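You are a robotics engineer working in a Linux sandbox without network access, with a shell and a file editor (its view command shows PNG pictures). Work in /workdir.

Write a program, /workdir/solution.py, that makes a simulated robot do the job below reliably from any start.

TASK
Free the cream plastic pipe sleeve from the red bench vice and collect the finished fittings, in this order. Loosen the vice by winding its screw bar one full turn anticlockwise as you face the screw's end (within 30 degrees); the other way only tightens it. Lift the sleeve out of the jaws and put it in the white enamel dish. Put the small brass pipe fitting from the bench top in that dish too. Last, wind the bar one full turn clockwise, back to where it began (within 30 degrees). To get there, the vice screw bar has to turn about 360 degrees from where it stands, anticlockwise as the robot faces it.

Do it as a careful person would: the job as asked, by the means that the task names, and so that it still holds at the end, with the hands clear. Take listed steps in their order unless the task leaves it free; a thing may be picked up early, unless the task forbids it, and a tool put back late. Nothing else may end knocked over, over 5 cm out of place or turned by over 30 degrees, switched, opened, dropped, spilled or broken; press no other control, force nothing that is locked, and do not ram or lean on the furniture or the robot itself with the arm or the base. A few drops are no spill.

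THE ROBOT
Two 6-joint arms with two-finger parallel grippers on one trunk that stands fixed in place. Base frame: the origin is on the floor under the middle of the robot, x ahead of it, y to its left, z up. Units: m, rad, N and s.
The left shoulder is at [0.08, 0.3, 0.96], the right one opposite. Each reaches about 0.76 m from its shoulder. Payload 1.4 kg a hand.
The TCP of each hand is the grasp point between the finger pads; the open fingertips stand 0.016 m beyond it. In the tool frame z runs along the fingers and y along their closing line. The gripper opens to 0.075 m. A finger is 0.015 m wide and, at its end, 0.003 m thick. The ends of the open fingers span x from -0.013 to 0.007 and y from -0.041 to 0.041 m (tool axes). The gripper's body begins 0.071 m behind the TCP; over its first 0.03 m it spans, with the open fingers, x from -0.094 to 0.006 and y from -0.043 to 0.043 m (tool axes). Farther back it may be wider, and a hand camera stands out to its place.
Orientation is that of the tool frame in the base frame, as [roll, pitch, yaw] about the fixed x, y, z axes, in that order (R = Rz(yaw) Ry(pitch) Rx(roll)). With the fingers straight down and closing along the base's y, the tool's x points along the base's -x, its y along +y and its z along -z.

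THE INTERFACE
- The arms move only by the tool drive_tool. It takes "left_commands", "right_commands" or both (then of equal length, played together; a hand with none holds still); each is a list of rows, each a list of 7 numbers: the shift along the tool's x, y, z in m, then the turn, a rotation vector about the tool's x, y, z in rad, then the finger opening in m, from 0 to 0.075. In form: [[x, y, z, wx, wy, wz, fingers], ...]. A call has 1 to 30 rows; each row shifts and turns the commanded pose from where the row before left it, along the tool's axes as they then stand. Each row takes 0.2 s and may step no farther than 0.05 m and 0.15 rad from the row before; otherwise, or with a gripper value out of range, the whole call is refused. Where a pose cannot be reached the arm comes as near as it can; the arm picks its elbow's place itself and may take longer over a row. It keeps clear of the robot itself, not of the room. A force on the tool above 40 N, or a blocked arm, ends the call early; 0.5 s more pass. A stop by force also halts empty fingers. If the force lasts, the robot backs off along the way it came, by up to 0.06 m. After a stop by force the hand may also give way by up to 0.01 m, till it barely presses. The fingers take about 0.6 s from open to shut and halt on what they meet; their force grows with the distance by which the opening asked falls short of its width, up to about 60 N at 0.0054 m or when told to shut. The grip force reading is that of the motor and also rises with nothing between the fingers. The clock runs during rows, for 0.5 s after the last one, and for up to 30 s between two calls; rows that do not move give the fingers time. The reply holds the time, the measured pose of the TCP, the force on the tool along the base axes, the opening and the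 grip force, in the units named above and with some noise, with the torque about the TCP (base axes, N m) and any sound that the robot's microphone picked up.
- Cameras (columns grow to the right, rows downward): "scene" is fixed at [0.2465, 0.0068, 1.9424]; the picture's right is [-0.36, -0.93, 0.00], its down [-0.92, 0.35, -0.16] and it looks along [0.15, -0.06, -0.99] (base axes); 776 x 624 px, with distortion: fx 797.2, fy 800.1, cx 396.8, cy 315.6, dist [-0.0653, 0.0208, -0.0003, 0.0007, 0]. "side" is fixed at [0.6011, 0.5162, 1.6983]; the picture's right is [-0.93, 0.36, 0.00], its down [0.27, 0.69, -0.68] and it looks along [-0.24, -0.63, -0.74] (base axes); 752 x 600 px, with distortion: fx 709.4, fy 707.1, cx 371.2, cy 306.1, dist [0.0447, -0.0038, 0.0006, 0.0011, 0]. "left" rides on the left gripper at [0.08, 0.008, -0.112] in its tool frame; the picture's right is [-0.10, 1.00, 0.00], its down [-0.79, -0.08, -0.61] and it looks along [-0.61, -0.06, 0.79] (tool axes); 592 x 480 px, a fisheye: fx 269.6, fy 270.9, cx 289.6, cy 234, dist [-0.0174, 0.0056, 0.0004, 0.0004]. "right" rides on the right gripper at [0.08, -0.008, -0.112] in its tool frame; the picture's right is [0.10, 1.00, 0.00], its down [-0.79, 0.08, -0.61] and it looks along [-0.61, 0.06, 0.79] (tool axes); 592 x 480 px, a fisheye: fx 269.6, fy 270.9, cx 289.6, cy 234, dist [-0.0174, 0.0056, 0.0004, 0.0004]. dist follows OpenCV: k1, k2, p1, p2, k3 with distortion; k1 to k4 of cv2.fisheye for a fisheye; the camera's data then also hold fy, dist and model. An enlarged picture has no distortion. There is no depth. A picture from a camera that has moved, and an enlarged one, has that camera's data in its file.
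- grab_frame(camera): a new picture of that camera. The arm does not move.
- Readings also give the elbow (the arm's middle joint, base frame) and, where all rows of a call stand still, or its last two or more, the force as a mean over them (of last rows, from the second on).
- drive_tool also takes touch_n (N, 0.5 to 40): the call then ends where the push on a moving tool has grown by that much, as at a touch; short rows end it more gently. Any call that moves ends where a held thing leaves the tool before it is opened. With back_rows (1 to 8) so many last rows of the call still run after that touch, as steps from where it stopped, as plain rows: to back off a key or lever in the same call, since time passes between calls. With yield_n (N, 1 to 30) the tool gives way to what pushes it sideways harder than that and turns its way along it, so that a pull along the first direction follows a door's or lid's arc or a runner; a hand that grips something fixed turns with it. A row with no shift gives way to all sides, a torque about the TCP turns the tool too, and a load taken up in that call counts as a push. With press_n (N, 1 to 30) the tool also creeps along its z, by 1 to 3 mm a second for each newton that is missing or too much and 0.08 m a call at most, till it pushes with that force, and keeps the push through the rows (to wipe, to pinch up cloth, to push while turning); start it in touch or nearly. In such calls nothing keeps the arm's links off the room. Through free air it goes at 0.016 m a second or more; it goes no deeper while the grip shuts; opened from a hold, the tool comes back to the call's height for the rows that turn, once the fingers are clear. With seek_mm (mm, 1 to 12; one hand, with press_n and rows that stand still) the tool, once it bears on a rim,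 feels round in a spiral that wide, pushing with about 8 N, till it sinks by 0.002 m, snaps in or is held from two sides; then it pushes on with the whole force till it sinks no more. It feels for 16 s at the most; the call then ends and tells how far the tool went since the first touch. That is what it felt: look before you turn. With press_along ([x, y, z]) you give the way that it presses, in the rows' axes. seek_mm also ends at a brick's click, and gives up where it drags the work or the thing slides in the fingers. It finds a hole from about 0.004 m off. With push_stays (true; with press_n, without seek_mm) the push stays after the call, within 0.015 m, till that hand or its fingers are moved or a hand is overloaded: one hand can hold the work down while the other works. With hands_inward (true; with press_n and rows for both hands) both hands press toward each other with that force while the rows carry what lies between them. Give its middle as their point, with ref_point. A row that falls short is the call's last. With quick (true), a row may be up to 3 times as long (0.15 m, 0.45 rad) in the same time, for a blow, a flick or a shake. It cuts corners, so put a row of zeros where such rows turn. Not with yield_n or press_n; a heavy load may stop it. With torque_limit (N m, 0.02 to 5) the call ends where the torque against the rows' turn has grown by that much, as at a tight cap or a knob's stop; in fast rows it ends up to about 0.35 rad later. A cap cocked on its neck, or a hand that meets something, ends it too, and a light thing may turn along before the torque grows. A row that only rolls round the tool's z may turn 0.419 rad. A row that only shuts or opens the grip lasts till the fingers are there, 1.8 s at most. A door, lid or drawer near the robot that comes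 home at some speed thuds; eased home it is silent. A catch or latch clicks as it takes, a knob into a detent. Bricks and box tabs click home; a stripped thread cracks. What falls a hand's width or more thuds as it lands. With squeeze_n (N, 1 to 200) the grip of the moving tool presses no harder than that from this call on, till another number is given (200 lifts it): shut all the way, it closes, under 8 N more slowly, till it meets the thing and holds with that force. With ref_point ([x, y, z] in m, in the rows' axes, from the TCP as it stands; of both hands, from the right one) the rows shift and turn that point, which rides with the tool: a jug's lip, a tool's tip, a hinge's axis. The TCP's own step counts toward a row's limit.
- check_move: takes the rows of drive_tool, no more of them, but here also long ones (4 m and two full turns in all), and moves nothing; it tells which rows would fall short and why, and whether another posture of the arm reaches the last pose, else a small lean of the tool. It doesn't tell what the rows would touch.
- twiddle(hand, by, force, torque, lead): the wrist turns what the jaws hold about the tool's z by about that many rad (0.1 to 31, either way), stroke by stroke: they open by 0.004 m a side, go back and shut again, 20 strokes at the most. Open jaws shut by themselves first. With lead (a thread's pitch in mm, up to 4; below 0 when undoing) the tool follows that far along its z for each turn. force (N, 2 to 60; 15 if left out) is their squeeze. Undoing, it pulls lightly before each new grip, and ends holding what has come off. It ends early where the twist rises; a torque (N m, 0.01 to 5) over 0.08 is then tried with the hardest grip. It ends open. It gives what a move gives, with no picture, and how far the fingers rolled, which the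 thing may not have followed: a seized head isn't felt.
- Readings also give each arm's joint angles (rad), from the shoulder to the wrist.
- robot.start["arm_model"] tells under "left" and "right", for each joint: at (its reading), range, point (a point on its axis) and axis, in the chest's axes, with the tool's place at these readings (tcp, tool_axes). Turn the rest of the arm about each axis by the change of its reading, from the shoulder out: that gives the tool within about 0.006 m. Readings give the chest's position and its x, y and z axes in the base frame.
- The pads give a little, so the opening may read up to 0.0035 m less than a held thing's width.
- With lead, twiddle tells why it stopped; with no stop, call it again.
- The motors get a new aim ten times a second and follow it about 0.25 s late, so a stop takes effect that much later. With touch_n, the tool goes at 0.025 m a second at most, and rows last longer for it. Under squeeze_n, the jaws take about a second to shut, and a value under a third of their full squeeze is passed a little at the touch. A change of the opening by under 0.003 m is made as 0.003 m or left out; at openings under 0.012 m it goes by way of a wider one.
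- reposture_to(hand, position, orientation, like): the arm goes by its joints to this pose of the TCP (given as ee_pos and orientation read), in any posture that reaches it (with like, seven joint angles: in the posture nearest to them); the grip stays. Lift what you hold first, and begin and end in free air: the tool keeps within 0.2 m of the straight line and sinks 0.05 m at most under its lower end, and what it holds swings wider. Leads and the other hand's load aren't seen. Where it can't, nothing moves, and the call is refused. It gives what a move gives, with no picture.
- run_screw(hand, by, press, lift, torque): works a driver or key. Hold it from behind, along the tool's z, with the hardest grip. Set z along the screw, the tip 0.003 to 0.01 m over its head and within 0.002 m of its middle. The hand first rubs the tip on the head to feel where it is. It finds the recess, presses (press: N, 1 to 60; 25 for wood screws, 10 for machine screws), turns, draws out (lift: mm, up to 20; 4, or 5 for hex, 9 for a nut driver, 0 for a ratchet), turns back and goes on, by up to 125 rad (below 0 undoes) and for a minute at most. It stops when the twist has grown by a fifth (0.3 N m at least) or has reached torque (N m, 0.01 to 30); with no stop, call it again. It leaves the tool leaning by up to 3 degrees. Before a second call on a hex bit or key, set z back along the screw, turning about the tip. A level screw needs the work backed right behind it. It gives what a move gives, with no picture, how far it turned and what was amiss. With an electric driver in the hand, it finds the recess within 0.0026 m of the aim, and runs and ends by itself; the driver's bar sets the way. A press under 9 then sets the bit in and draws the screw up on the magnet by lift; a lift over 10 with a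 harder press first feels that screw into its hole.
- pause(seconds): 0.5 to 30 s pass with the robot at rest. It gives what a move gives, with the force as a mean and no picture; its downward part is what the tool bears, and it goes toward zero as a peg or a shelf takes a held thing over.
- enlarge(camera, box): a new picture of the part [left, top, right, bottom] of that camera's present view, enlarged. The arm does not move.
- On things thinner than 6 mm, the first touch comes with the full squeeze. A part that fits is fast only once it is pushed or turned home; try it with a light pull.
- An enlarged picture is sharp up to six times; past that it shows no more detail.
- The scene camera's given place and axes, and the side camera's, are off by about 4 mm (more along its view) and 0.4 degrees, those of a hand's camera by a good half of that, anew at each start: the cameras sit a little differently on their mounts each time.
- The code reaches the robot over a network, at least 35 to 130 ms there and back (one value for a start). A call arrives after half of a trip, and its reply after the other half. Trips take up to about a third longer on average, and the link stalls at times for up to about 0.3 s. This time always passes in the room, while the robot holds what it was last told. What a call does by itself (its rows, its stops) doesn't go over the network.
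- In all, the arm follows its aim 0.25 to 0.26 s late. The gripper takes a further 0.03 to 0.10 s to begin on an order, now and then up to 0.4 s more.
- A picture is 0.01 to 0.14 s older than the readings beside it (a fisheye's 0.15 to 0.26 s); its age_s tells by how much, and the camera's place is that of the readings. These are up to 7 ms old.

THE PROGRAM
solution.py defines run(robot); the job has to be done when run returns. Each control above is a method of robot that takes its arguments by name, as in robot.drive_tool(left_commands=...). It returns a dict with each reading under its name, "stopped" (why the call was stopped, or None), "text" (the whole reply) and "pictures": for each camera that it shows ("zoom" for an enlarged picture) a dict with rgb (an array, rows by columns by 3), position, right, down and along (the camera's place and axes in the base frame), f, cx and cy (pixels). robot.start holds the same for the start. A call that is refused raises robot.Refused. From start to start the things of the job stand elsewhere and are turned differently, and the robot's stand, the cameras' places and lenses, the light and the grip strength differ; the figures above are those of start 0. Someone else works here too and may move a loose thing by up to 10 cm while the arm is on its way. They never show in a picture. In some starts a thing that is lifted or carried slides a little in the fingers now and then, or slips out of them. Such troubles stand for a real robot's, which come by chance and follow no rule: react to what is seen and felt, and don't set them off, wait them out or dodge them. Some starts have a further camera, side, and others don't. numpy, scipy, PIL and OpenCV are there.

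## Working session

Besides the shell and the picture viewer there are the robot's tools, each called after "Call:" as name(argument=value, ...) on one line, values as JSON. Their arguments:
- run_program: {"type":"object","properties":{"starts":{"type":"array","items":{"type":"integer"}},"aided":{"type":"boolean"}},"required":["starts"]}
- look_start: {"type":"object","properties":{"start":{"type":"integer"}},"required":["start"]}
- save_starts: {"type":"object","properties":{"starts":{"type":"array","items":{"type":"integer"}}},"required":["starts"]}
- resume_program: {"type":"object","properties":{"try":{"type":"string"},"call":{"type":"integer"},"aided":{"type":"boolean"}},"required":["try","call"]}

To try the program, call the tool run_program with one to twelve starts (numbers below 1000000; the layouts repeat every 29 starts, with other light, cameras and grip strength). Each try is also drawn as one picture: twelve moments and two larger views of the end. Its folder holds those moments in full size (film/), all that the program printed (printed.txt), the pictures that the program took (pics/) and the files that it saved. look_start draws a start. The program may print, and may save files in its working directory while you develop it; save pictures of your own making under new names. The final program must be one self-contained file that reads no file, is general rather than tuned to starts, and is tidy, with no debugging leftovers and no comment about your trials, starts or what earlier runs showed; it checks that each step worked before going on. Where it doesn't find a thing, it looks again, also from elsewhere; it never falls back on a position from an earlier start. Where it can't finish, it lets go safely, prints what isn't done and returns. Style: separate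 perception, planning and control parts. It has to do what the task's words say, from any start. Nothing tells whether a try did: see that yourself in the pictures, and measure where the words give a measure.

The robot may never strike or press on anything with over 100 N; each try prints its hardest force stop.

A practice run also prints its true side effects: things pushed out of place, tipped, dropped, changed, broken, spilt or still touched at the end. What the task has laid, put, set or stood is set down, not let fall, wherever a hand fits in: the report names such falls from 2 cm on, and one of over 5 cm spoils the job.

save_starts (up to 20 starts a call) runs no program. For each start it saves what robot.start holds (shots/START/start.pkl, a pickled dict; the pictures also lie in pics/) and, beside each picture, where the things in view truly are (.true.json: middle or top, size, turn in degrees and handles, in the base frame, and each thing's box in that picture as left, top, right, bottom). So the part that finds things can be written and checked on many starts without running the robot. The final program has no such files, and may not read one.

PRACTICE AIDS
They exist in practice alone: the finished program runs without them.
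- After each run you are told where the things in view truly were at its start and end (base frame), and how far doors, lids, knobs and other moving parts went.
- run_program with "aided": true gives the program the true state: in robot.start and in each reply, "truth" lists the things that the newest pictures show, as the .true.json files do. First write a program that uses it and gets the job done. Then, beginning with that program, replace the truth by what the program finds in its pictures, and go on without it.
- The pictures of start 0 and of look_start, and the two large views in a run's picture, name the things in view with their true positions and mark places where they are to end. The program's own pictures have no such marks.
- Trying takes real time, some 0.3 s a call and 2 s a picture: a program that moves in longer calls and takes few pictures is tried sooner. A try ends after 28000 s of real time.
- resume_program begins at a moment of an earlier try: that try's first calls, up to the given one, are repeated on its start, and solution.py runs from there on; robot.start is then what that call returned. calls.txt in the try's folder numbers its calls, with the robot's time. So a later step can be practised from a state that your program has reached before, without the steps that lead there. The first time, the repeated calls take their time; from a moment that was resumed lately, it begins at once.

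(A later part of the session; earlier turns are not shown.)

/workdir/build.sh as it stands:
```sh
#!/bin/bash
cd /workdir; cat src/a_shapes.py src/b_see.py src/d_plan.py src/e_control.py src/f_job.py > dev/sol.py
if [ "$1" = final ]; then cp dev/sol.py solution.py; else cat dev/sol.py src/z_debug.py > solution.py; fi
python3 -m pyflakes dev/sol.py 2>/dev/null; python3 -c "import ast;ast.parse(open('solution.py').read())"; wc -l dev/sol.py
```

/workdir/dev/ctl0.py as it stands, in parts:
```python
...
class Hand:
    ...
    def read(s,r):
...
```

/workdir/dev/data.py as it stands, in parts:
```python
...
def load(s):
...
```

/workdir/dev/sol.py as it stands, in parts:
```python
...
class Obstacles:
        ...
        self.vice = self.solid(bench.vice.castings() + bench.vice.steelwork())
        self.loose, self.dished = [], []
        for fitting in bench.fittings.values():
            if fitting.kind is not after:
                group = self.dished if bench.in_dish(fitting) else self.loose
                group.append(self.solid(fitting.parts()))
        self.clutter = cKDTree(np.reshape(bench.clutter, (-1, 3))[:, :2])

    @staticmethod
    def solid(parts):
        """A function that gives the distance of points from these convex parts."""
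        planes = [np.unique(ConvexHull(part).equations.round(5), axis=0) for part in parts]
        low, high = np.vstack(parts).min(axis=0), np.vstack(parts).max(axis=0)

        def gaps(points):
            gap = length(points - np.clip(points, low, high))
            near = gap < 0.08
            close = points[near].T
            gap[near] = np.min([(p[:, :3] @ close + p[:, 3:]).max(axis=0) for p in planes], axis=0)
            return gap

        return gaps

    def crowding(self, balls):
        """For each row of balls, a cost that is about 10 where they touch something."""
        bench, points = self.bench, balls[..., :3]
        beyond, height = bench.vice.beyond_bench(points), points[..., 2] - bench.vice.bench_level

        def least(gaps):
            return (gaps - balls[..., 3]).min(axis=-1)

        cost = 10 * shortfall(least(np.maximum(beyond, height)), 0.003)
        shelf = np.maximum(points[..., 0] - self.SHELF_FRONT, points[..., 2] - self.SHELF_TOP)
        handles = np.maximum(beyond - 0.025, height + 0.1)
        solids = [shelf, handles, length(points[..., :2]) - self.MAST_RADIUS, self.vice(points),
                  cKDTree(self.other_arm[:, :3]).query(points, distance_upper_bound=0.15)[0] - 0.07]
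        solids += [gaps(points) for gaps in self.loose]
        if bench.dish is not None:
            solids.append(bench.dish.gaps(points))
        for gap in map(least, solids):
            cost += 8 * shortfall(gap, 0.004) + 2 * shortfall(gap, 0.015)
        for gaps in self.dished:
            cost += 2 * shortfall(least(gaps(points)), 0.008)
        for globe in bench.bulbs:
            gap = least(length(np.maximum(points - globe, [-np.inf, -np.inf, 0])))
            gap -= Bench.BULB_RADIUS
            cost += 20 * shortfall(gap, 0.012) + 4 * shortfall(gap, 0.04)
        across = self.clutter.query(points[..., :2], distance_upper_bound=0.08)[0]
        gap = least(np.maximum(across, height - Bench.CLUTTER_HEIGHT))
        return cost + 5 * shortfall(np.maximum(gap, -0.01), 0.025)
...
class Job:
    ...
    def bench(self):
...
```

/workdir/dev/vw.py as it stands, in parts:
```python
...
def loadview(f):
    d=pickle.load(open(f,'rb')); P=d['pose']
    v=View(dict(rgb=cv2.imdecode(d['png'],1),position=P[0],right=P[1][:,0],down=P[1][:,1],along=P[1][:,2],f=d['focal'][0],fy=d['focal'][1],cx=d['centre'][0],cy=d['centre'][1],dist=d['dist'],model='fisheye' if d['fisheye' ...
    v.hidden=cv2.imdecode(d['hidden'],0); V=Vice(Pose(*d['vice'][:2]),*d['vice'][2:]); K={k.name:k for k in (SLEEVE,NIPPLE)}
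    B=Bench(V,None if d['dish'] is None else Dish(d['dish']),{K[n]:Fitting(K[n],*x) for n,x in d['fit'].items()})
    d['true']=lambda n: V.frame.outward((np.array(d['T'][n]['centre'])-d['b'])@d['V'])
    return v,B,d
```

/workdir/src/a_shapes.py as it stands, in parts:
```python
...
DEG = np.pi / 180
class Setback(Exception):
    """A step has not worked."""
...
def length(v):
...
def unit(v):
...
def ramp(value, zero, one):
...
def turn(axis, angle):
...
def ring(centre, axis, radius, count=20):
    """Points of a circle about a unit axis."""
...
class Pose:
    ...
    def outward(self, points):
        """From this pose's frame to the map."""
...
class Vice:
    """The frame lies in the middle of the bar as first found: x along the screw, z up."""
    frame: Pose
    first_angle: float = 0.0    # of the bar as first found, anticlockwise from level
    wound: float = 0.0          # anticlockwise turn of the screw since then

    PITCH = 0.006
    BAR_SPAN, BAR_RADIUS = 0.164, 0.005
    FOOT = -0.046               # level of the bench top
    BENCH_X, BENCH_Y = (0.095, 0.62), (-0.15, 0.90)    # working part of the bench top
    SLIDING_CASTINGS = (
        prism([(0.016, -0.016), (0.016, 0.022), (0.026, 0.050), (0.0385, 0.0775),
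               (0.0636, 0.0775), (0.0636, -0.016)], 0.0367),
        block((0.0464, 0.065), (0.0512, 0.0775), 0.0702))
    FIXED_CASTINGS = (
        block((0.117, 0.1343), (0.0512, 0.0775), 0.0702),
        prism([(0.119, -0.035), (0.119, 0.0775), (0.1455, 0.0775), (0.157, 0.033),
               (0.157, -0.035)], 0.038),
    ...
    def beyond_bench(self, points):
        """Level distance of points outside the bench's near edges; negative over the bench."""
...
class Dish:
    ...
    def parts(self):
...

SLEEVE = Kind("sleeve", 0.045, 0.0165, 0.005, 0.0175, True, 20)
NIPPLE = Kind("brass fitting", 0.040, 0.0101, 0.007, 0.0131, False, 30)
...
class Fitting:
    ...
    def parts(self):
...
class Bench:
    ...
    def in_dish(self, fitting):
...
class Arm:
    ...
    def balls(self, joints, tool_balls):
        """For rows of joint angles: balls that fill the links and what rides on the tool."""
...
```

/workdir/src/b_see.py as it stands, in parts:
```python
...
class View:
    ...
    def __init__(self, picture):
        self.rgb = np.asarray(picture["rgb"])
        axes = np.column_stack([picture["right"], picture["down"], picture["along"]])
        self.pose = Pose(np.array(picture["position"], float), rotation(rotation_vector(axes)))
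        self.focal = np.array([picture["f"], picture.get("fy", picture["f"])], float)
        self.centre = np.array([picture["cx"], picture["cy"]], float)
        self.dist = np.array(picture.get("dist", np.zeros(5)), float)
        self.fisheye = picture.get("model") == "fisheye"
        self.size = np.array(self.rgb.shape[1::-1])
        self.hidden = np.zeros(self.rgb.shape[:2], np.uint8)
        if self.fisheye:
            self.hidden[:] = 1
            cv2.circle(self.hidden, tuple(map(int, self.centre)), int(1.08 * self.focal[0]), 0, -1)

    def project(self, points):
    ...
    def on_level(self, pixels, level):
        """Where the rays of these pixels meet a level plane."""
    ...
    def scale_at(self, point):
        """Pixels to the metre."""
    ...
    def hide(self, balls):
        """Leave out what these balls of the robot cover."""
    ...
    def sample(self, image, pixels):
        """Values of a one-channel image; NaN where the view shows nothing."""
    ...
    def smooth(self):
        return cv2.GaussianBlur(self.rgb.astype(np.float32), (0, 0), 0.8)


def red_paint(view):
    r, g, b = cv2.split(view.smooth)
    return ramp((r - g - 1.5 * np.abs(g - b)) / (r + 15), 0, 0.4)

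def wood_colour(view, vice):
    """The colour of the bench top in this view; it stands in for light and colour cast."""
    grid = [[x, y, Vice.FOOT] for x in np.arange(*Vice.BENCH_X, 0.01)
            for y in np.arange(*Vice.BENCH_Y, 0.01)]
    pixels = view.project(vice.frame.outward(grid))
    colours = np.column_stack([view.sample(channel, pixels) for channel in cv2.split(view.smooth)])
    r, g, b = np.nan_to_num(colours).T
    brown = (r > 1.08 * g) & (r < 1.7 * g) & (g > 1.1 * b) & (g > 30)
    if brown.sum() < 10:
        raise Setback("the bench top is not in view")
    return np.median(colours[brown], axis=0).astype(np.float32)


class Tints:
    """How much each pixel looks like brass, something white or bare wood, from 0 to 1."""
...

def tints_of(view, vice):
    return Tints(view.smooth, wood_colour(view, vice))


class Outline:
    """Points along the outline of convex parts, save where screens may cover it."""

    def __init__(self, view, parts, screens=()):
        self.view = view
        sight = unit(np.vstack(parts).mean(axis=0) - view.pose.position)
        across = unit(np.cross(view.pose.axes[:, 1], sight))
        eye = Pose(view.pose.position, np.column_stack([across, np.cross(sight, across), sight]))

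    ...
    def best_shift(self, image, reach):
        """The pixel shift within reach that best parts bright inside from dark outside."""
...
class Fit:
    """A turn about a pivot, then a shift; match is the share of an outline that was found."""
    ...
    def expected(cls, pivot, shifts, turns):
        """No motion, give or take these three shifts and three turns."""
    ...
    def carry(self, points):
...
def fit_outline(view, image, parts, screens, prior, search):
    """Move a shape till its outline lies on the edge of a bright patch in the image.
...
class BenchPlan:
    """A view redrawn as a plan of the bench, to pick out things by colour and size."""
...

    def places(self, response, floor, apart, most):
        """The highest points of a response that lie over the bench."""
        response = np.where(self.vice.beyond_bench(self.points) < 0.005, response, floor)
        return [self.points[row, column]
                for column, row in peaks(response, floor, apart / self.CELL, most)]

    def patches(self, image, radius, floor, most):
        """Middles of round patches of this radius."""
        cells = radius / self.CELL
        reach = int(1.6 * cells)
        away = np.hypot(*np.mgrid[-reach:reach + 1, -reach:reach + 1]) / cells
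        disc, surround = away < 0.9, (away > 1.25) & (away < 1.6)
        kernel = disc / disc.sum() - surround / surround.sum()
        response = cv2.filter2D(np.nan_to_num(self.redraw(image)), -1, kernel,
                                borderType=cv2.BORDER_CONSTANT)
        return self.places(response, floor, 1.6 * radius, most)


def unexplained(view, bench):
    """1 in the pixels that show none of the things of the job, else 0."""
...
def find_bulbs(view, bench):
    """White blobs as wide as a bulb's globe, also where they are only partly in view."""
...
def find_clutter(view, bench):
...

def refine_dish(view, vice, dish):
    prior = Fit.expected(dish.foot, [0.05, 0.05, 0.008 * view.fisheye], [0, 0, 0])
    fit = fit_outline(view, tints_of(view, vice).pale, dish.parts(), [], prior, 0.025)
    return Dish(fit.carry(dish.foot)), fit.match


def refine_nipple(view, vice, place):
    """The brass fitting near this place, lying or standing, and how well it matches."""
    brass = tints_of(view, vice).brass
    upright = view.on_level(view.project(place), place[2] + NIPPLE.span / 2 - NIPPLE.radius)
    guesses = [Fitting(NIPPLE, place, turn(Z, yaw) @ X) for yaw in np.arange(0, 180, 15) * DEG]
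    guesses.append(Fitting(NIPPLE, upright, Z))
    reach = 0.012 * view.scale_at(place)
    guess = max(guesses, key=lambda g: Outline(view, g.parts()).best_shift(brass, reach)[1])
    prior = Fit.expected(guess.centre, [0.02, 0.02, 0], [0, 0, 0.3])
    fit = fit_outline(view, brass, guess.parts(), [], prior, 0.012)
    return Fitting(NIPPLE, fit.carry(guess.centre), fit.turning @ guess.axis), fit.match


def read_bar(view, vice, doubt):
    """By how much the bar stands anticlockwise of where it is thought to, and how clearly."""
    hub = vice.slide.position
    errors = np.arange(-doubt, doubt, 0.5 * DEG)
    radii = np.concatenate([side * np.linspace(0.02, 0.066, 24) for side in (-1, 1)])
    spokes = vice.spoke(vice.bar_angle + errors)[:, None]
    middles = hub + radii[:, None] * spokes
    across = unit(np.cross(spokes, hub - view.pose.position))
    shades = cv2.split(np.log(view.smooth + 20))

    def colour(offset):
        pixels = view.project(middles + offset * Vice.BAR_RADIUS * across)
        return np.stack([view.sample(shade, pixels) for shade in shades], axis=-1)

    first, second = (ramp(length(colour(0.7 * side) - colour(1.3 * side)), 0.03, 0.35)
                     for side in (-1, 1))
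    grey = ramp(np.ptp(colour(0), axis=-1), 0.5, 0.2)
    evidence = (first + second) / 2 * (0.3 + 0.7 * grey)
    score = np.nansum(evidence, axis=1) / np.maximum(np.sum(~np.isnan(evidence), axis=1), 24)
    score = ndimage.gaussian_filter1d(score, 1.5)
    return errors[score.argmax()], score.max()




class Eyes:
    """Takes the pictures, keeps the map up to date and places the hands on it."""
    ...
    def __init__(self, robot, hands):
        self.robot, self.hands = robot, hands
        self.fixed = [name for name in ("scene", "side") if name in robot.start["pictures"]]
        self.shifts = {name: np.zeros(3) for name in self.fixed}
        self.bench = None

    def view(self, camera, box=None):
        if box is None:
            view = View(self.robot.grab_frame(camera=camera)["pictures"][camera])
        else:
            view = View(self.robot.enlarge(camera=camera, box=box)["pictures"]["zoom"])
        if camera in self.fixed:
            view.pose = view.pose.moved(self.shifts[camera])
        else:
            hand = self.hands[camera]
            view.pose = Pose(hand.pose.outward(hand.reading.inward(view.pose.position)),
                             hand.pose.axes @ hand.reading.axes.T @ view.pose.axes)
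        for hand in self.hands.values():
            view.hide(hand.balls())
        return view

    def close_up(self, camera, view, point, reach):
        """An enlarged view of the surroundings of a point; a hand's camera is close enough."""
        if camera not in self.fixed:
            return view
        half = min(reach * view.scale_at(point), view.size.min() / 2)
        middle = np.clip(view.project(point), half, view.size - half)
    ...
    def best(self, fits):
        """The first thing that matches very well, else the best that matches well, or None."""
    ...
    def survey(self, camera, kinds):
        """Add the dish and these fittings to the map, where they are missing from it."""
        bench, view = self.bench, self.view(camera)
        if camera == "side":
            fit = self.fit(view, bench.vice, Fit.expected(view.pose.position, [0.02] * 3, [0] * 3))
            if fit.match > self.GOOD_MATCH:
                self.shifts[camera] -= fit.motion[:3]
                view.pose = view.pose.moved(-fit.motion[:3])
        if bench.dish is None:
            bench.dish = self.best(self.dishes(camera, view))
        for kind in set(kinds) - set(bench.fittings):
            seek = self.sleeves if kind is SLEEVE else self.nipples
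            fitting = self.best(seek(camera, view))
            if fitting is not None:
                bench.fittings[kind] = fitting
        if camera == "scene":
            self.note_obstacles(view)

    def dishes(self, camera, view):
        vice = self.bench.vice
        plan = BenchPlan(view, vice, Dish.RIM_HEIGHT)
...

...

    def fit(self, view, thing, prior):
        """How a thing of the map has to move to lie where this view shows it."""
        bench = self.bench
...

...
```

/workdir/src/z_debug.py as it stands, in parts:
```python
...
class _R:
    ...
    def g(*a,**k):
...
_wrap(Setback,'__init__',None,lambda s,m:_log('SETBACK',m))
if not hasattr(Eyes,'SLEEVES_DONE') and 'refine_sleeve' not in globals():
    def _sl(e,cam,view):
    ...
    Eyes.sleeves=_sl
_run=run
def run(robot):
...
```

```bash
cd /workdir && python3 - <<'E'
import re
p='src/b_see.py'; s=open(p).read()
def rep(a,b,n=1):
    global s
    assert s.count(a)>=1,a
    if n==1: assert s.count(a)==1,a
    s=s.replace(a,b)
rep('''        self.hidden = np.zeros(self.rgb.shape[:2], np.uint8)
''','''        self.wood = None    # colour of the bench top, which stands in for light and colour cast
        self.hidden = np.zeros(self.rgb.shape[:2], np.uint8)
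''')
rep('''        return cv2.GaussianBlur(self.rgb.astype(np.float32), (0, 0), 0.8)
''','''        return cv2.GaussianBlur(self.rgb.astype(np.float32), (0, 0), 0.8)

    @cached_property
    def tints(self):
        return Tints(self.smooth, self.wood)
''')
rep('''"""The colour of the bench top in this view; it stands in for light and colour cast."""''','''"""The colour of the bench top, or None if this view shows too little of it."""''')
rep('''    if brown.sum() < 10:
        raise Setback("the bench top is not in view")
    return np.median(colours[brown], axis=0).astype(np.float32)
''','''    return np.median(colours[brown], axis=0).astype(np.float32) if brown.sum() > 30 else None
''')
rep('''def tints_of(view, vice):
    return Tints(view.smooth, wood_colour(view, vice))
''','''def creaminess(view, place):
    """One half for what is whitish, and 1 if it is also yellower than the white near this place."""
    around = view.project(np.vstack([ring(place, Z, r, 40) for r in np.linspace(0.01, 0.055, 10)]))
    yellower = cv2.GaussianBlur(view.tints.yellower, (0, 0), 1.0)
    pale = view.sample(yellower, around)[view.sample(view.tints.pale, around) > 0.5]
    white = np.percentile(pale, 25) if len(pale) else 0.0
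    return view.tints.whitish * (1 + ramp(yellower - white, 0.02, 0.07)) / 2
''')
s=re.sub(r'tints_of\(view, (bench\.)?vice\)','view.tints',s)
rep('def refine_dish(view, vice, dish):','def refine_dish(view, dish):')
a=s.index('def refine_nipple'); b=s.index('def read_bar')
s=s[:a]+'''def resting(view, kind, place):
    """The ways in which a fitting that seems to lie at this place may lie or stand."""
    upright = view.on_level(view.project(place), place[2] + kind.span / 2 - kind.radius)
    return [Fitting(kind, upright, Z),
            *(Fitting(kind, place, axis) for axis in turn(Z, np.arange(0, 180, 15) * DEG) @ X)]


def refine_fitting(view, image, guesses):
    """The best of these guesses, laid on a bright patch of the image, and how well it matches."""
    reach = 0.014 * view.scale_at(guesses[0].centre)
    guess = max(guesses, key=lambda g: Outline(view, g.parts()).best_shift(image, reach)[1])
    prior = Fit.expected(guess.centre, [0.02, 0.02, 0], [0, 0, 0.3])
    fit = fit_outline(view, image, guess.parts(), [], prior, 0.014)
    return Fitting(guess.kind, fit.carry(guess.centre), fit.turning @ guess.axis), fit.match


'''+s[b:]
rep('''score.max()




class Eyes''','''score.max()


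class Eyes''')
rep('''        self.bench = None

    def view(''','''        self.woods = {}
        self.bench = None

    def view(''')
rep('''            view.hide(hand.balls())
        return view
''','''            view.hide(hand.balls())
        if self.bench is not None:
            wood = None if box else wood_colour(view, self.bench.vice)
            if wood is not None:
                self.woods[camera] = wood
            view.wood = self.woods.get(camera, self.woods.get("scene"))
        return view
''')
a=s.index('    def dishes(self'); b=s.index('    def fit(self, view')
s=s[:a]+'''    @staticmethod
    def dishes(view, vice):
        plan = BenchPlan(view, vice, Dish.RIM_HEIGHT)
        for rim in plan.patches(view.tints.pale, Dish.RIM_RADIUS, 0.3, 3):
            yield refine_dish(view, Dish(rim - Dish.RIM_HEIGHT * Z))

    def nipples(self, camera, view):
        """What may be the brass fitting, with its match. In the dish it may lie any way."""
        plan = BenchPlan(view, self.bench.vice, NIPPLE.radius)
        for place in plan.patches(view.tints.brass, 0.016, 0.2, 5):
            near = self.close_up(camera, view, place, 0.11)
            fitting, match = refine_fitting(near, near.tints.brass, resting(near, NIPPLE, place))
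            yield fitting, 1.0 if self.bench.in_dish(fitting) else match

    def sleeves(self, camera, view):
        """What may be the sleeve, with its match: at the jaws, in the dish, on the bench top."""
        vice, dish = self.bench.vice, self.bench.dish
        jaws = vice.frame.outward(Vice.JAWS) + 0.5 * SLEEVE.radius * Z
        plan = BenchPlan(view, vice, SLEEVE.radius)
        spots = [jaws, *plan.patches(view.tints.pale * unexplained(view, self.bench), 0.02, 0.3, 4)]
        if dish is not None:
            spots.insert(1, dish.foot + (Dish.FLOOR_HEIGHT + SLEEVE.radius) * Z)
        for spot in spots:
            near = self.close_up(camera, view, spot, 0.11)
            cream = creaminess(near, spot)
            plan = BenchPlan(near, vice, spot[2] - vice.bench_level)
            for place in plan.patches(cream, 0.02, 0.1, 1, around=spot):
                if spot is jaws:
                    slant = vice.frame.axes @ unit(X + Z)
                    yield refine_fitting(near, cream, [Fitting(SLEEVE, place, slant)])
                    place = near.on_level(near.project(place), vice.frame.position[2] + 0.037)
                yield refine_fitting(near, cream, resting(near, SLEEVE, place))

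'''+s[b:]
rep('self.best(self.dishes(camera, view))','self.best(self.dishes(view, bench.vice))')
rep('''        tints = view.tints
        image = tints.brass if thing is bench.fittings.get(NIPPLE) else tints.whitish
''','''        image = view.tints.brass if thing is bench.fittings.get(NIPPLE) else view.tints.whitish
''')
rep('''    def places(self, response, floor, apart, most):
        """The highest points of a response that lie over the bench."""
        response = np.where(self.vice.beyond_bench(self.points) < 0.005, response, floor)
''','''    def places(self, response, floor, apart, most, around=None):
        """The highest points of a response that lie over the bench, or around a given point."""
        if around is None:
            wanted = self.vice.beyond_bench(self.points) < 0.005
        else:
            wanted = length(self.points - around) < 0.05
        response = np.where(wanted, response, floor)
''')
rep('def patches(self, image, radius, floor, most):','def patches(self, image, radius, floor, most, around=None):')
rep('return self.places(response, floor, 1.6 * radius, most)','return self.places(response, floor, 1.6 * radius, most, around)')
open(p,'w').write(s)
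p='src/a_shapes.py'; s=open(p).read()
rep('''    BENCH_X, BENCH_Y''','''    JAWS = (0.091, 0, 0.0775)   # middle of the gap between their top edges
    BENCH_X, BENCH_Y''')
open(p,'w').write(s)
p='src/z_debug.py'; s=open(p).read()
a=s.index("if not hasattr(Eyes,'SLEEVES_DONE')"); b=s.index('_run=run')
s=s[:a]+s[b:]
open(p,'w').write(s)
p='dev/vw.py'; s=open(p).read()
rep("    return v,B,d","""    w=None if d['zoom'] else wood_colour(v,V)
    if w is not None: WOOD[d['cam']]=w
    v.wood=WOOD.get(d['cam'],WOOD.get('scene'))
    return v,B,d
WOOD={}""")
open(p,'w').write(s)
E
./build.sh; cd dev; cat > s4.py <<'E'
from vw import *
import sys,time
class FE(Eyes):
    def __init__(s,B,z): s.bench=B; s.z=z
    def close_up(s,cam,view,p,r):
        return s.z if s.z is not None and length(s.z.project(p)-s.z.size/2)<140 else view
ims=[]
for r in sorted(glob.glob('../runs/%s*'%sys.argv[1])):
    last=None
    for f in sorted(glob.glob(r+'/view*.pkl')):
        v,B,d=loadview(f)
        if not d['zoom']:
            if d['cam']=='scene': P=v
            continue
        p=d['true']('pvc sleeve'); px=v.project(p)
        if length(px-v.size/2)>30 or v.wood is None: continue
        key=(d['cam'],tuple(np.round(p,2)),round(B.vice.wound))
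        if key==last: continue
        last=key
        e=FE(B,v); t=time.time(); L=list(e.sleeves('scene',P)); F=e.best(L)
        print(r[-8:],f[-7:-4],' '.join('%.2f'%m for _,m in L),None if F is None else (1000*(F.centre-p)@B.vice.frame.axes,F.axis@B.vice.frame.axes),'%.1fs'%(time.time()-t))
        im=cv2.cvtColor((255*creaminess(v,p if p[2]>B.vice.frame.position[2] else B.dish.foot+.02*Z)).astype(np.uint8),cv2.COLOR_GRAY2BGR)
        if F:
            for q in Outline(v,F.parts()).pixels: cv2.circle(im,tuple(map(int,q)),1,(0,200,0),-1)
        h=int(.075*v.scale_at(p)); x,y=map(int,px)
        ims.append(cv2.resize(im[max(0,y-h):y+h,max(0,x-h):x+h],(220,220),interpolation=cv2.INTER_AREA))
while len(ims)%6: ims.append(ims[0]*0)
cv2.imwrite('../v/a.png',np.vstack([np.hstack(ims[i:i+6]) for i in range(0,len(ims),6)]))
E
python3 s4.py 010
```

```text
1537 dev/sol.py
0_start1 004 0.00 0.00 0.32 0.35 0.30 0.53 0.53 (array([ 313.3,  542.3, -118.5]), array([-0.,  1.,  0.])) 0.7s
0_start2 005 0.00 0.00 0.31 0.65 0.50 0.49 0.49 (array([ 314.6,  401. , -119.5]), array([-1. ,  0.3,  0. ])) 0.8s
0_start2 044 0.00 0.00 0.27 0.70 0.50 0.49 0.50 (array([ 318.1,  401.2, -115.5]), array([-1. ,  0.3,  0. ])) 0.7s
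0_start2 067 0.31 0.46 0.40 0.63 0.50 0.52 0.50 (array([248.2, 139.6,  -9.5]), array([-1. ,  0.3,  0. ])) 0.8s
_start25 005 0.10 0.16 0.35 0.38 0.00 0.38 0.00 None 0.7s
_start25 042 0.34 0.20 0.35 0.41 0.00 0.41 0.00 None 0.7s
_start25 062 0.00 0.00 0.23 0.41 0.00 0.41 0.00 None 0.6s
0_start3 005 0.15 0.18 0.36 0.50 0.58 0.50 0.55 (array([ 481.8, -106.5, -118.5]), array([-0.,  1., -0.])) 0.7s
0_start3 012 0.18 0.18 0.36 0.50 0.36 0.55 0.50 (array([ 214. ,  277.4, -118.5]), array([-0.9,  0.5, -0. ])) 0.7s
0_start3 042 0.41 0.16 0.36 0.50 0.39 0.50 0.55 (array([ 216.2,  277.4, -115.5]), array([-0.9,  0.5, -0. ])) 0.7s
0_start3 065 0.41 0.40 0.37 0.50 0.39 0.55 0.50 (array([-10.2, 207.5,  -3.5]), array([-0.9,  0.5, -0. ])) 0.7s
_start36 004 0.00 0.07 0.28 0.55 0.00 0.35 0.51 (array([ 455. , -101.3, -118.5]), array([-0.,  1., -0.])) 0.7s
_start36 055 0.00 0.00 0.28 0.55 0.00 0.44 0.47 (array([ 456.9, -101.3, -115.5]), array([-0.,  1., -0.])) 0.7s
_start36 076 0.35 0.00 0.69 0.55 0.00 0.42 0.47 (array([0.1, 1. , 0.5]), array([-0.5,  0.9, -0. ])) 0.7s
_start36 110 0.35 0.00 0.70 0.55 0.00 0.56 0.47 (array([0.4, 0.8, 0.5]), array([-0.7,  0.8, -0. ])) 0.7s
0_start8 004 0.00 0.10 0.00 0.38 0.43 0.36 0.35 None 0.7s
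0_start8 044 0.09 0.13 0.00 0.33 0.38 0.36 0.50 None 0.7s
0_start8 062 0.00 0.00 0.54 0.33 0.43 0.36 0.49 (array([-0.8, -3.5,  0.5]), array([1. , 0.1, 0. ])) 0.6s
0_start8 088 0.00 0.00 0.50 0.33 0.43 0.35 0.51 (array([ 45.4, 435.9,  -4.5]), array([ 1., -0.,  0.])) 0.6s/workdir/dev/sol.py:527: RuntimeWarning: Mean of empty slice.
  contrast = np.nan_to_num(inner - outer).mean(axis=1)
numpy/_core/_methods.py:136: RuntimeWarning: invalid value encountered in divide
  ret = um.true_divide(
```

View /workdir/v/a.png

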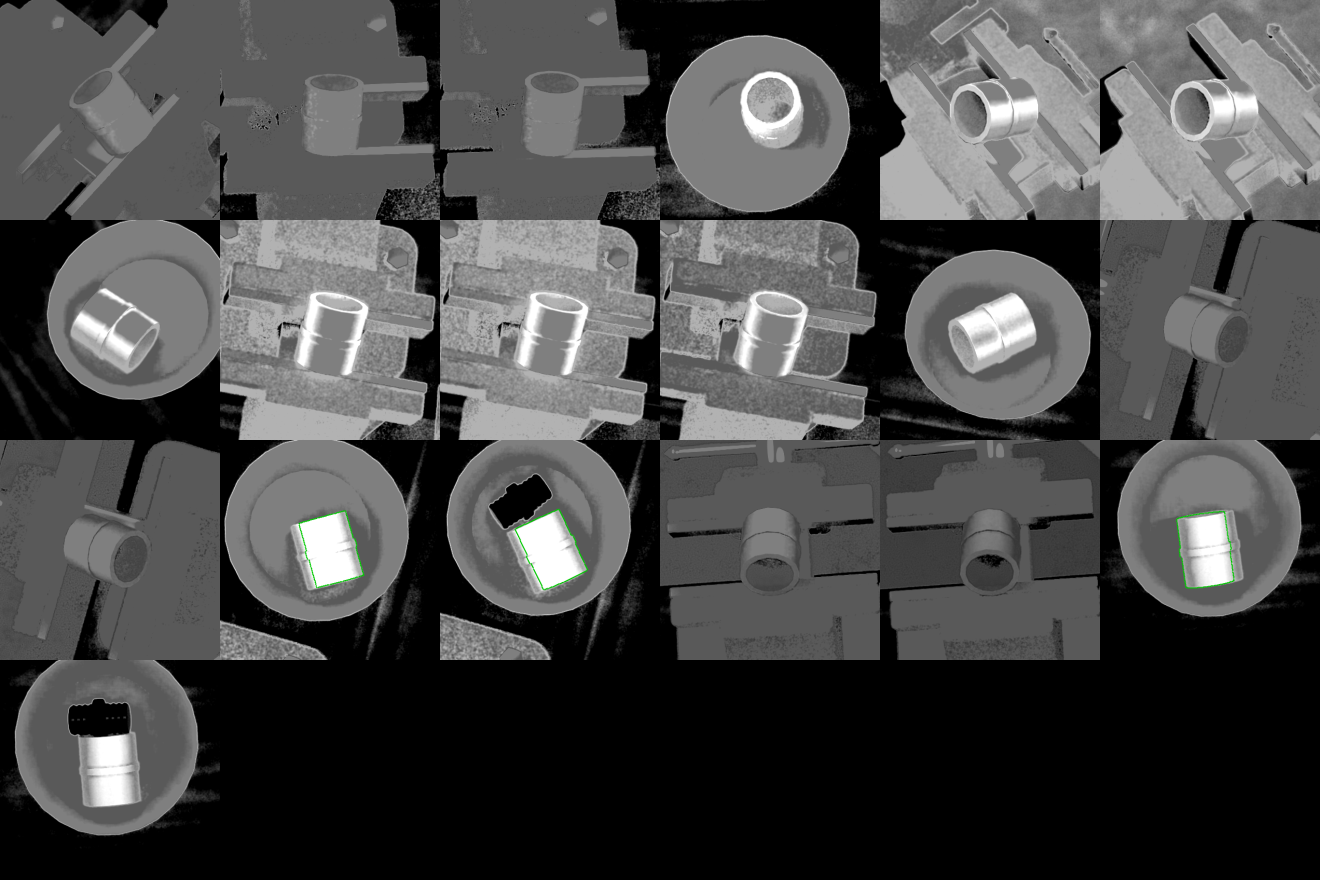

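```bash
cd /workdir && python3 - <<'E'
p='src/b_see.py'; s=open(p).read()
def rep(a,b):
    global s
    assert s.count(a)==1,a
    s=s.replace(a,b)
a=s.index('def creaminess'); b=s.index('class Outline')
s=s[:a]+'''def enamel_hue(view, dish):
    """How much yellower than wood the white of the dish looks."""
    hues = []
    if dish is not None:
        around = view.project(ring(dish.foot + 0.8 * Dish.RIM_HEIGHT * Z, Z, 0.05, 80))
        hues = view.sample(view.tints.yellower, around)[view.sample(view.tints.pale, around) > 0.5]
    return np.median(hues) if len(hues) else -0.32


'''+s[b:]
rep('''    @cached_property
    def wood(self):''','''    def cream(self, enamel):
        """What is merely pale counts half, since glare bleaches cream."""
        yellower = cv2.GaussianBlur(self.yellower, (0, 0), 1.0)
        return np.maximum(0.5 * self.pale,
                          ramp(yellower - enamel, 0.02, 0.07) * ramp(yellower, 0.1, 0.0)
                          * ramp(self.redder, -0.02, -0.1) * ramp(self.blue, -0.3, 0.2))

    @cached_property
    def wood(self):''')
rep('cream = creaminess(near, spot)','cream = near.tints.cream(enamel_hue(view, dish))')
open(p,'w').write(s)
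E
./build.sh; cd dev; sed -i 's/creaminess(v,p if p\[2\]>B.vice.frame.position\[2\] else B.dish.foot+.02\*Z)/v.tints.cream(enamel_hue(P,B.dish))/' s4.py; python3 s4.py 010 2>/dev/null | cut -c1-130; python3 - <<'E'
from vw import *; from data import *
print(load(0)[1]['pvc sleeve'],[ (x['size'],x.get('tilt')) for x in load(2)[1]['all'] if 'coupl' in x['name']])
ims=[]
for r,n in (('2','043'),('3','041'),('36','054')):
    for f in sorted(glob.glob('../runs/010_start%s/view*'%r)):
        v,B,d=loadview(f)
        if d['cam']=='scene' and not d['zoom'] and B.vice.wound>1: break
    im=v.rgb[:,:,::-1].copy(); im[v.hidden>0]//=2
    B.dish=Eyes.best(Eyes,Eyes.dishes(v,B.vice))
    for q in v.project(find_clutter(v,B)): cv2.circle(im,tuple(map(int,q)),0,(255,255,0),-1)
    for q in find_bulbs(v,B): cv2.circle(im,tuple(map(int,v.project(q))),26,(255,0,255),2)
    ims.append(im)
cv2.imwrite('../v/b.png',cv2.resize(np.hstack([cv2.resize(i,(776,624)) for i in ims]),None,fx=.8,fy=.8,interpolation=cv2.INTER_AREA))
E
```

```text
1544 dev/sol.py
0_start1 004 0.55 0.35 0.27 0.43 0.55 0.55 0.55 (array([ 533.9, -120.2, -113.5]), array([-0., -0.,  1.])) 0.7s
0_start2 005 0.56 0.45 0.26 0.71 0.50 0.53 0.53 (array([ 315.1,  401.3, -119.5]), array([-1. ,  0.3,  0. ])) 0.8s
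0_start2 044 0.32 0.42 0.29 0.69 0.50 0.53 0.50 (array([ 317.9,  401.7, -115.5]), array([-1. ,  0.3,  0. ])) 0.8s
0_start2 067 0.40 0.32 0.26 0.71 0.50 0.51 0.50 (array([248.6, 139.5,  -9.5]), array([-1. ,  0.3,  0. ])) 0.8s
_start25 005 0.38 0.44 0.33 0.47 0.00 0.47 0.00 None 0.7s
_start25 042 0.46 0.46 0.33 0.48 0.00 0.48 0.00 None 0.7s
_start25 062 0.40 0.51 0.60 0.56 0.00 0.56 0.00 (array([-0.3,  3.7,  0.5]), array([-0.4,  0.9,  0. ])) 0.6s
0_start3 005 0.54 0.40 0.39 0.63 0.59 0.45 0.55 (array([ 518.3,  367.3, -118.5]), array([ 0.8,  0.5, -0. ])) 0.7s
0_start3 012 0.53 0.39 0.28 0.63 0.56 0.53 0.45 (array([ 518.5,  367.7, -118.5]), array([ 0.9,  0.5, -0. ])) 0.7s
0_start3 042 0.46 0.44 0.39 0.50 0.59 0.47 0.53 (array([ 481.2, -105.5, -115.5]), array([-0.2,  1. , -0. ])) 0.7s
0_start3 065 0.48 0.34 0.23 0.85 0.56 0.53 0.38 (array([288.2, 287.8,   1.5]), array([-0.,  0.,  1.])) 0.7s
_start36 004 0.40 0.44 0.28 0.56 0.56 0.54 0.54 (array([ 512.4,  -97.5, -113.5]), array([-0.,  0.,  1.])) 0.8s
_start36 055 0.43 0.52 0.38 0.56 0.57 0.54 0.40 (array([ 515.8,  -96.6, -110.5]), array([-0.,  0.,  1.])) 0.8s
_start36 076 0.40 0.20 0.69 0.58 0.61 0.51 0.47 (array([-5.4, -2.5,  0.5]), array([-0.5,  0.9, -0. ])) 0.7s
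_start36 110 0.55 0.24 0.70 0.59 0.59 0.51 0.47 (array([0.2, 0.7, 0.5]), array([-0.7,  0.8,  0. ])) 0.7s
0_start8 004 0.39 0.32 0.00 0.36 0.43 0.35 0.47 None 0.7s
0_start8 044 0.41 0.40 0.00 0.36 0.00 0.35 0.51 (array([ 284.6,  564.6, -115.5]), array([1., 0., 0.])) 0.7s
0_start8 062 0.56 0.63 0.69 0.36 0.43 0.36 0.53 (array([-1.2, -2.7,  0.5]), array([1. , 0.1, 0. ])) 0.7s
0_start8 088 0.54 0.68 0.57 0.33 0.43 0.36 0.53 (array([-270.8, -128.3,   66. ]), array([-0.,  0.,  1.])) 0.7s
{'name': 'pvc sleeve', 'centre': [0.466, -0.196, 1.037], 'size': [0.04, 0.035, 0.045], 'yaw': -5.0, 'tilt': 53, 'foot_top_z': [1.007, 1.067], 'box': [468, 185, 506, 234]} [([0.029, 0.025, 0.036], 0), ([0.029, 0.025, 0.036], 0)]
```

View /workdir/v/a.png

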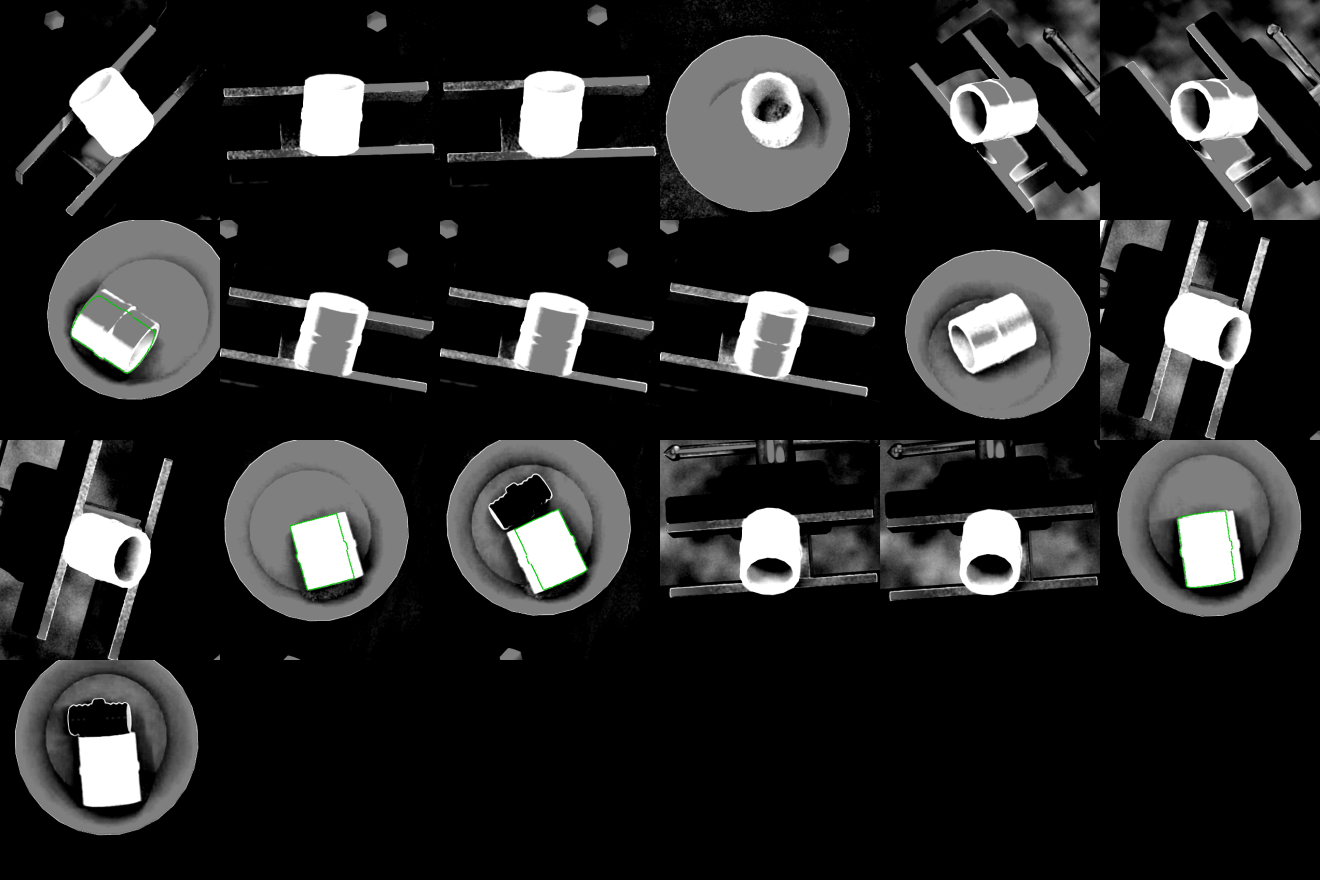

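View /workdir/v/b.png

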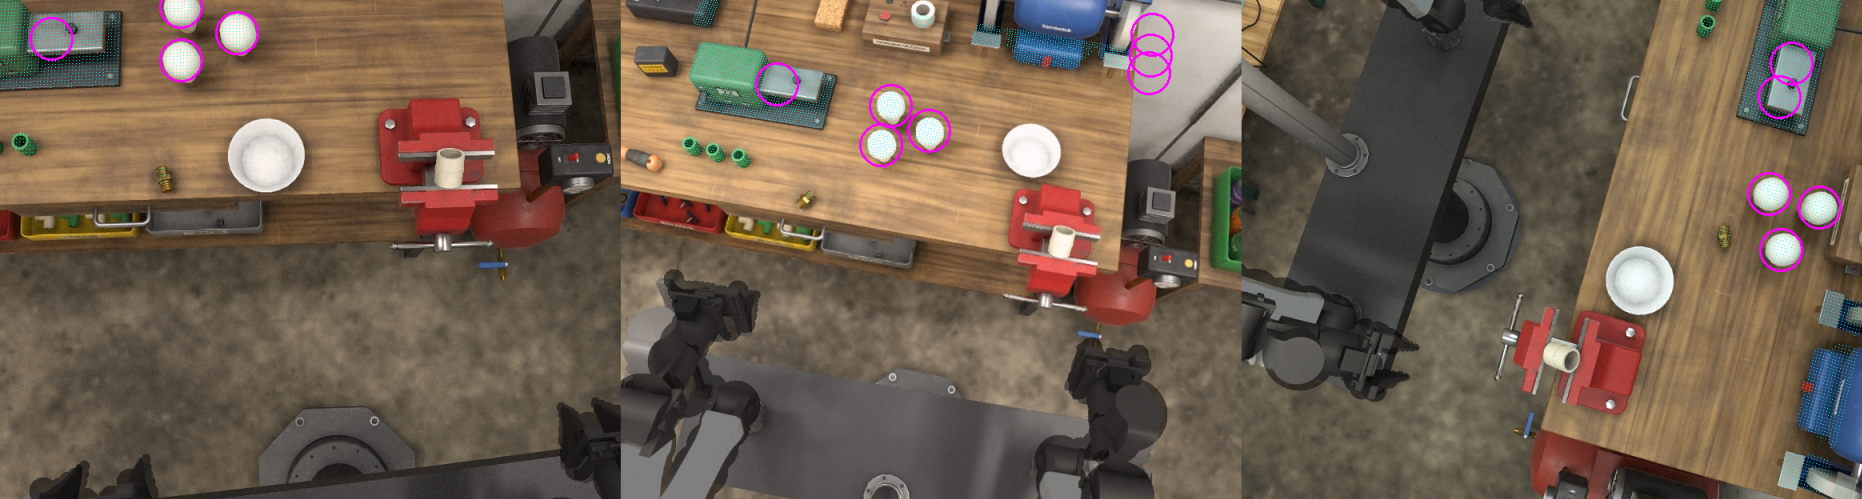

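```bash
cd /workdir && sed -i 's/SLEEVE = Kind("sleeve", 0.045, 0.0165, 0.005, 0.0175, True, 20)/SLEEVE = Kind("sleeve", 0.045, 0.0200, 0.003, 0.0208, True, 20)/' src/a_shapes.py && ./build.sh && cd dev && python3 s4.py 010 2>/dev/null | cut -c1-130
```

```text
1544 dev/sol.py
0_start1 004 0.90 0.37 0.29 0.46 0.48 0.47 0.47 (array([-1.5, -0.5, -2.1]), array([0.7, 0. , 0.7])) 0.8s
0_start2 005 0.84 0.18 0.28 0.68 0.47 0.51 0.51 (array([-2.9, -0.9, -3.1]), array([0.7, 0. , 0.7])) 0.9s
0_start2 044 0.96 0.47 0.28 0.72 0.47 0.49 0.49 (array([-2.7,  0. ,  0.9]), array([ 0.7, -0. ,  0.7])) 0.8s
0_start2 067 0.40 0.28 0.32 0.71 0.51 0.51 0.51 (array([246.9, 150.9,  -6.2]), array([ 0.6,  0.8, -0. ])) 0.8s
_start25 005 0.89 0.41 0.28 0.76 0.00 0.76 0.00 (array([-2.8,  0.3, -2.1]), array([0.7, 0.1, 0.7])) 0.7s
_start25 042 0.94 0.36 0.30 0.74 0.00 0.74 0.00 (array([-2.3,  1.7,  0.9]), array([0.7, 0. , 0.7])) 0.7s
_start25 062 0.44 0.52 0.82 0.84 0.00 0.84 0.00 (array([-3.2,  3.4,  3.8]), array([-0.4,  0.9,  0. ])) 0.7s
0_start3 005 0.85 0.48 0.33 0.65 0.47 0.49 0.48 (array([-2.3, -0.7, -2.1]), array([0.7, 0. , 0.7])) 0.7s
0_start3 012 0.84 0.47 0.29 0.68 0.49 0.52 0.48 (array([-2.3, -0.7, -2.1]), array([0.7, 0. , 0.7])) 0.7s
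0_start3 042 0.88 0.53 0.31 0.67 0.46 0.47 0.55 (array([-3.3, -0.1,  0.9]), array([ 0.7, -0. ,  0.7])) 0.7s
0_start3 065 0.49 0.33 0.92 0.68 0.41 0.47 0.55 (array([-4.6, -0.9,  4.8]), array([-0.6,  0.8, -0. ])) 0.7s
_start36 004 0.89 0.54 0.28 0.39 0.49 0.51 0.48 (array([-2. , -0.4, -2.1]), array([0.7, 0. , 0.7])) 0.7s
_start36 055 0.90 0.58 0.36 0.29 0.30 0.50 0.48 (array([-2.6, -0.2,  0.9]), array([0.7, 0. , 0.7])) 0.8s
_start36 076 0.33 0.43 0.99 0.36 0.46 0.51 0.50 (array([-3.2, -1.1,  3.8]), array([-0.5,  0.9, -0. ])) 0.8s
_start36 110 0.32 0.26 1.00 0.28 0.47 0.48 0.48 (array([-2.8, -1.5,  3.8]), array([-0.6,  0.8, -0. ])) 0.8s
0_start8 004 0.83 0.48 0.00 0.43 0.38 0.37 0.00 (array([-0.1, -0.1, -2.1]), array([0.7, 0. , 0.7])) 0.7s
0_start8 044 0.98 0.50 0.00 0.40 0.37 0.33 0.53 (array([1.1, 0.3, 0.9]), array([0.7, 0. , 0.7])) 0.7s
0_start8 062 0.43 0.60 0.98 0.40 0.35 0.33 0.58 (array([-1.8, -0.3,  3.8]), array([1. , 0.1, 0. ])) 0.7s
0_start8 088 0.40 0.62 0.79 0.37 0.35 0.33 0.56 (array([-1.7, -0.4,  3.8]), array([1., 0., 0.])) 0.7s
```

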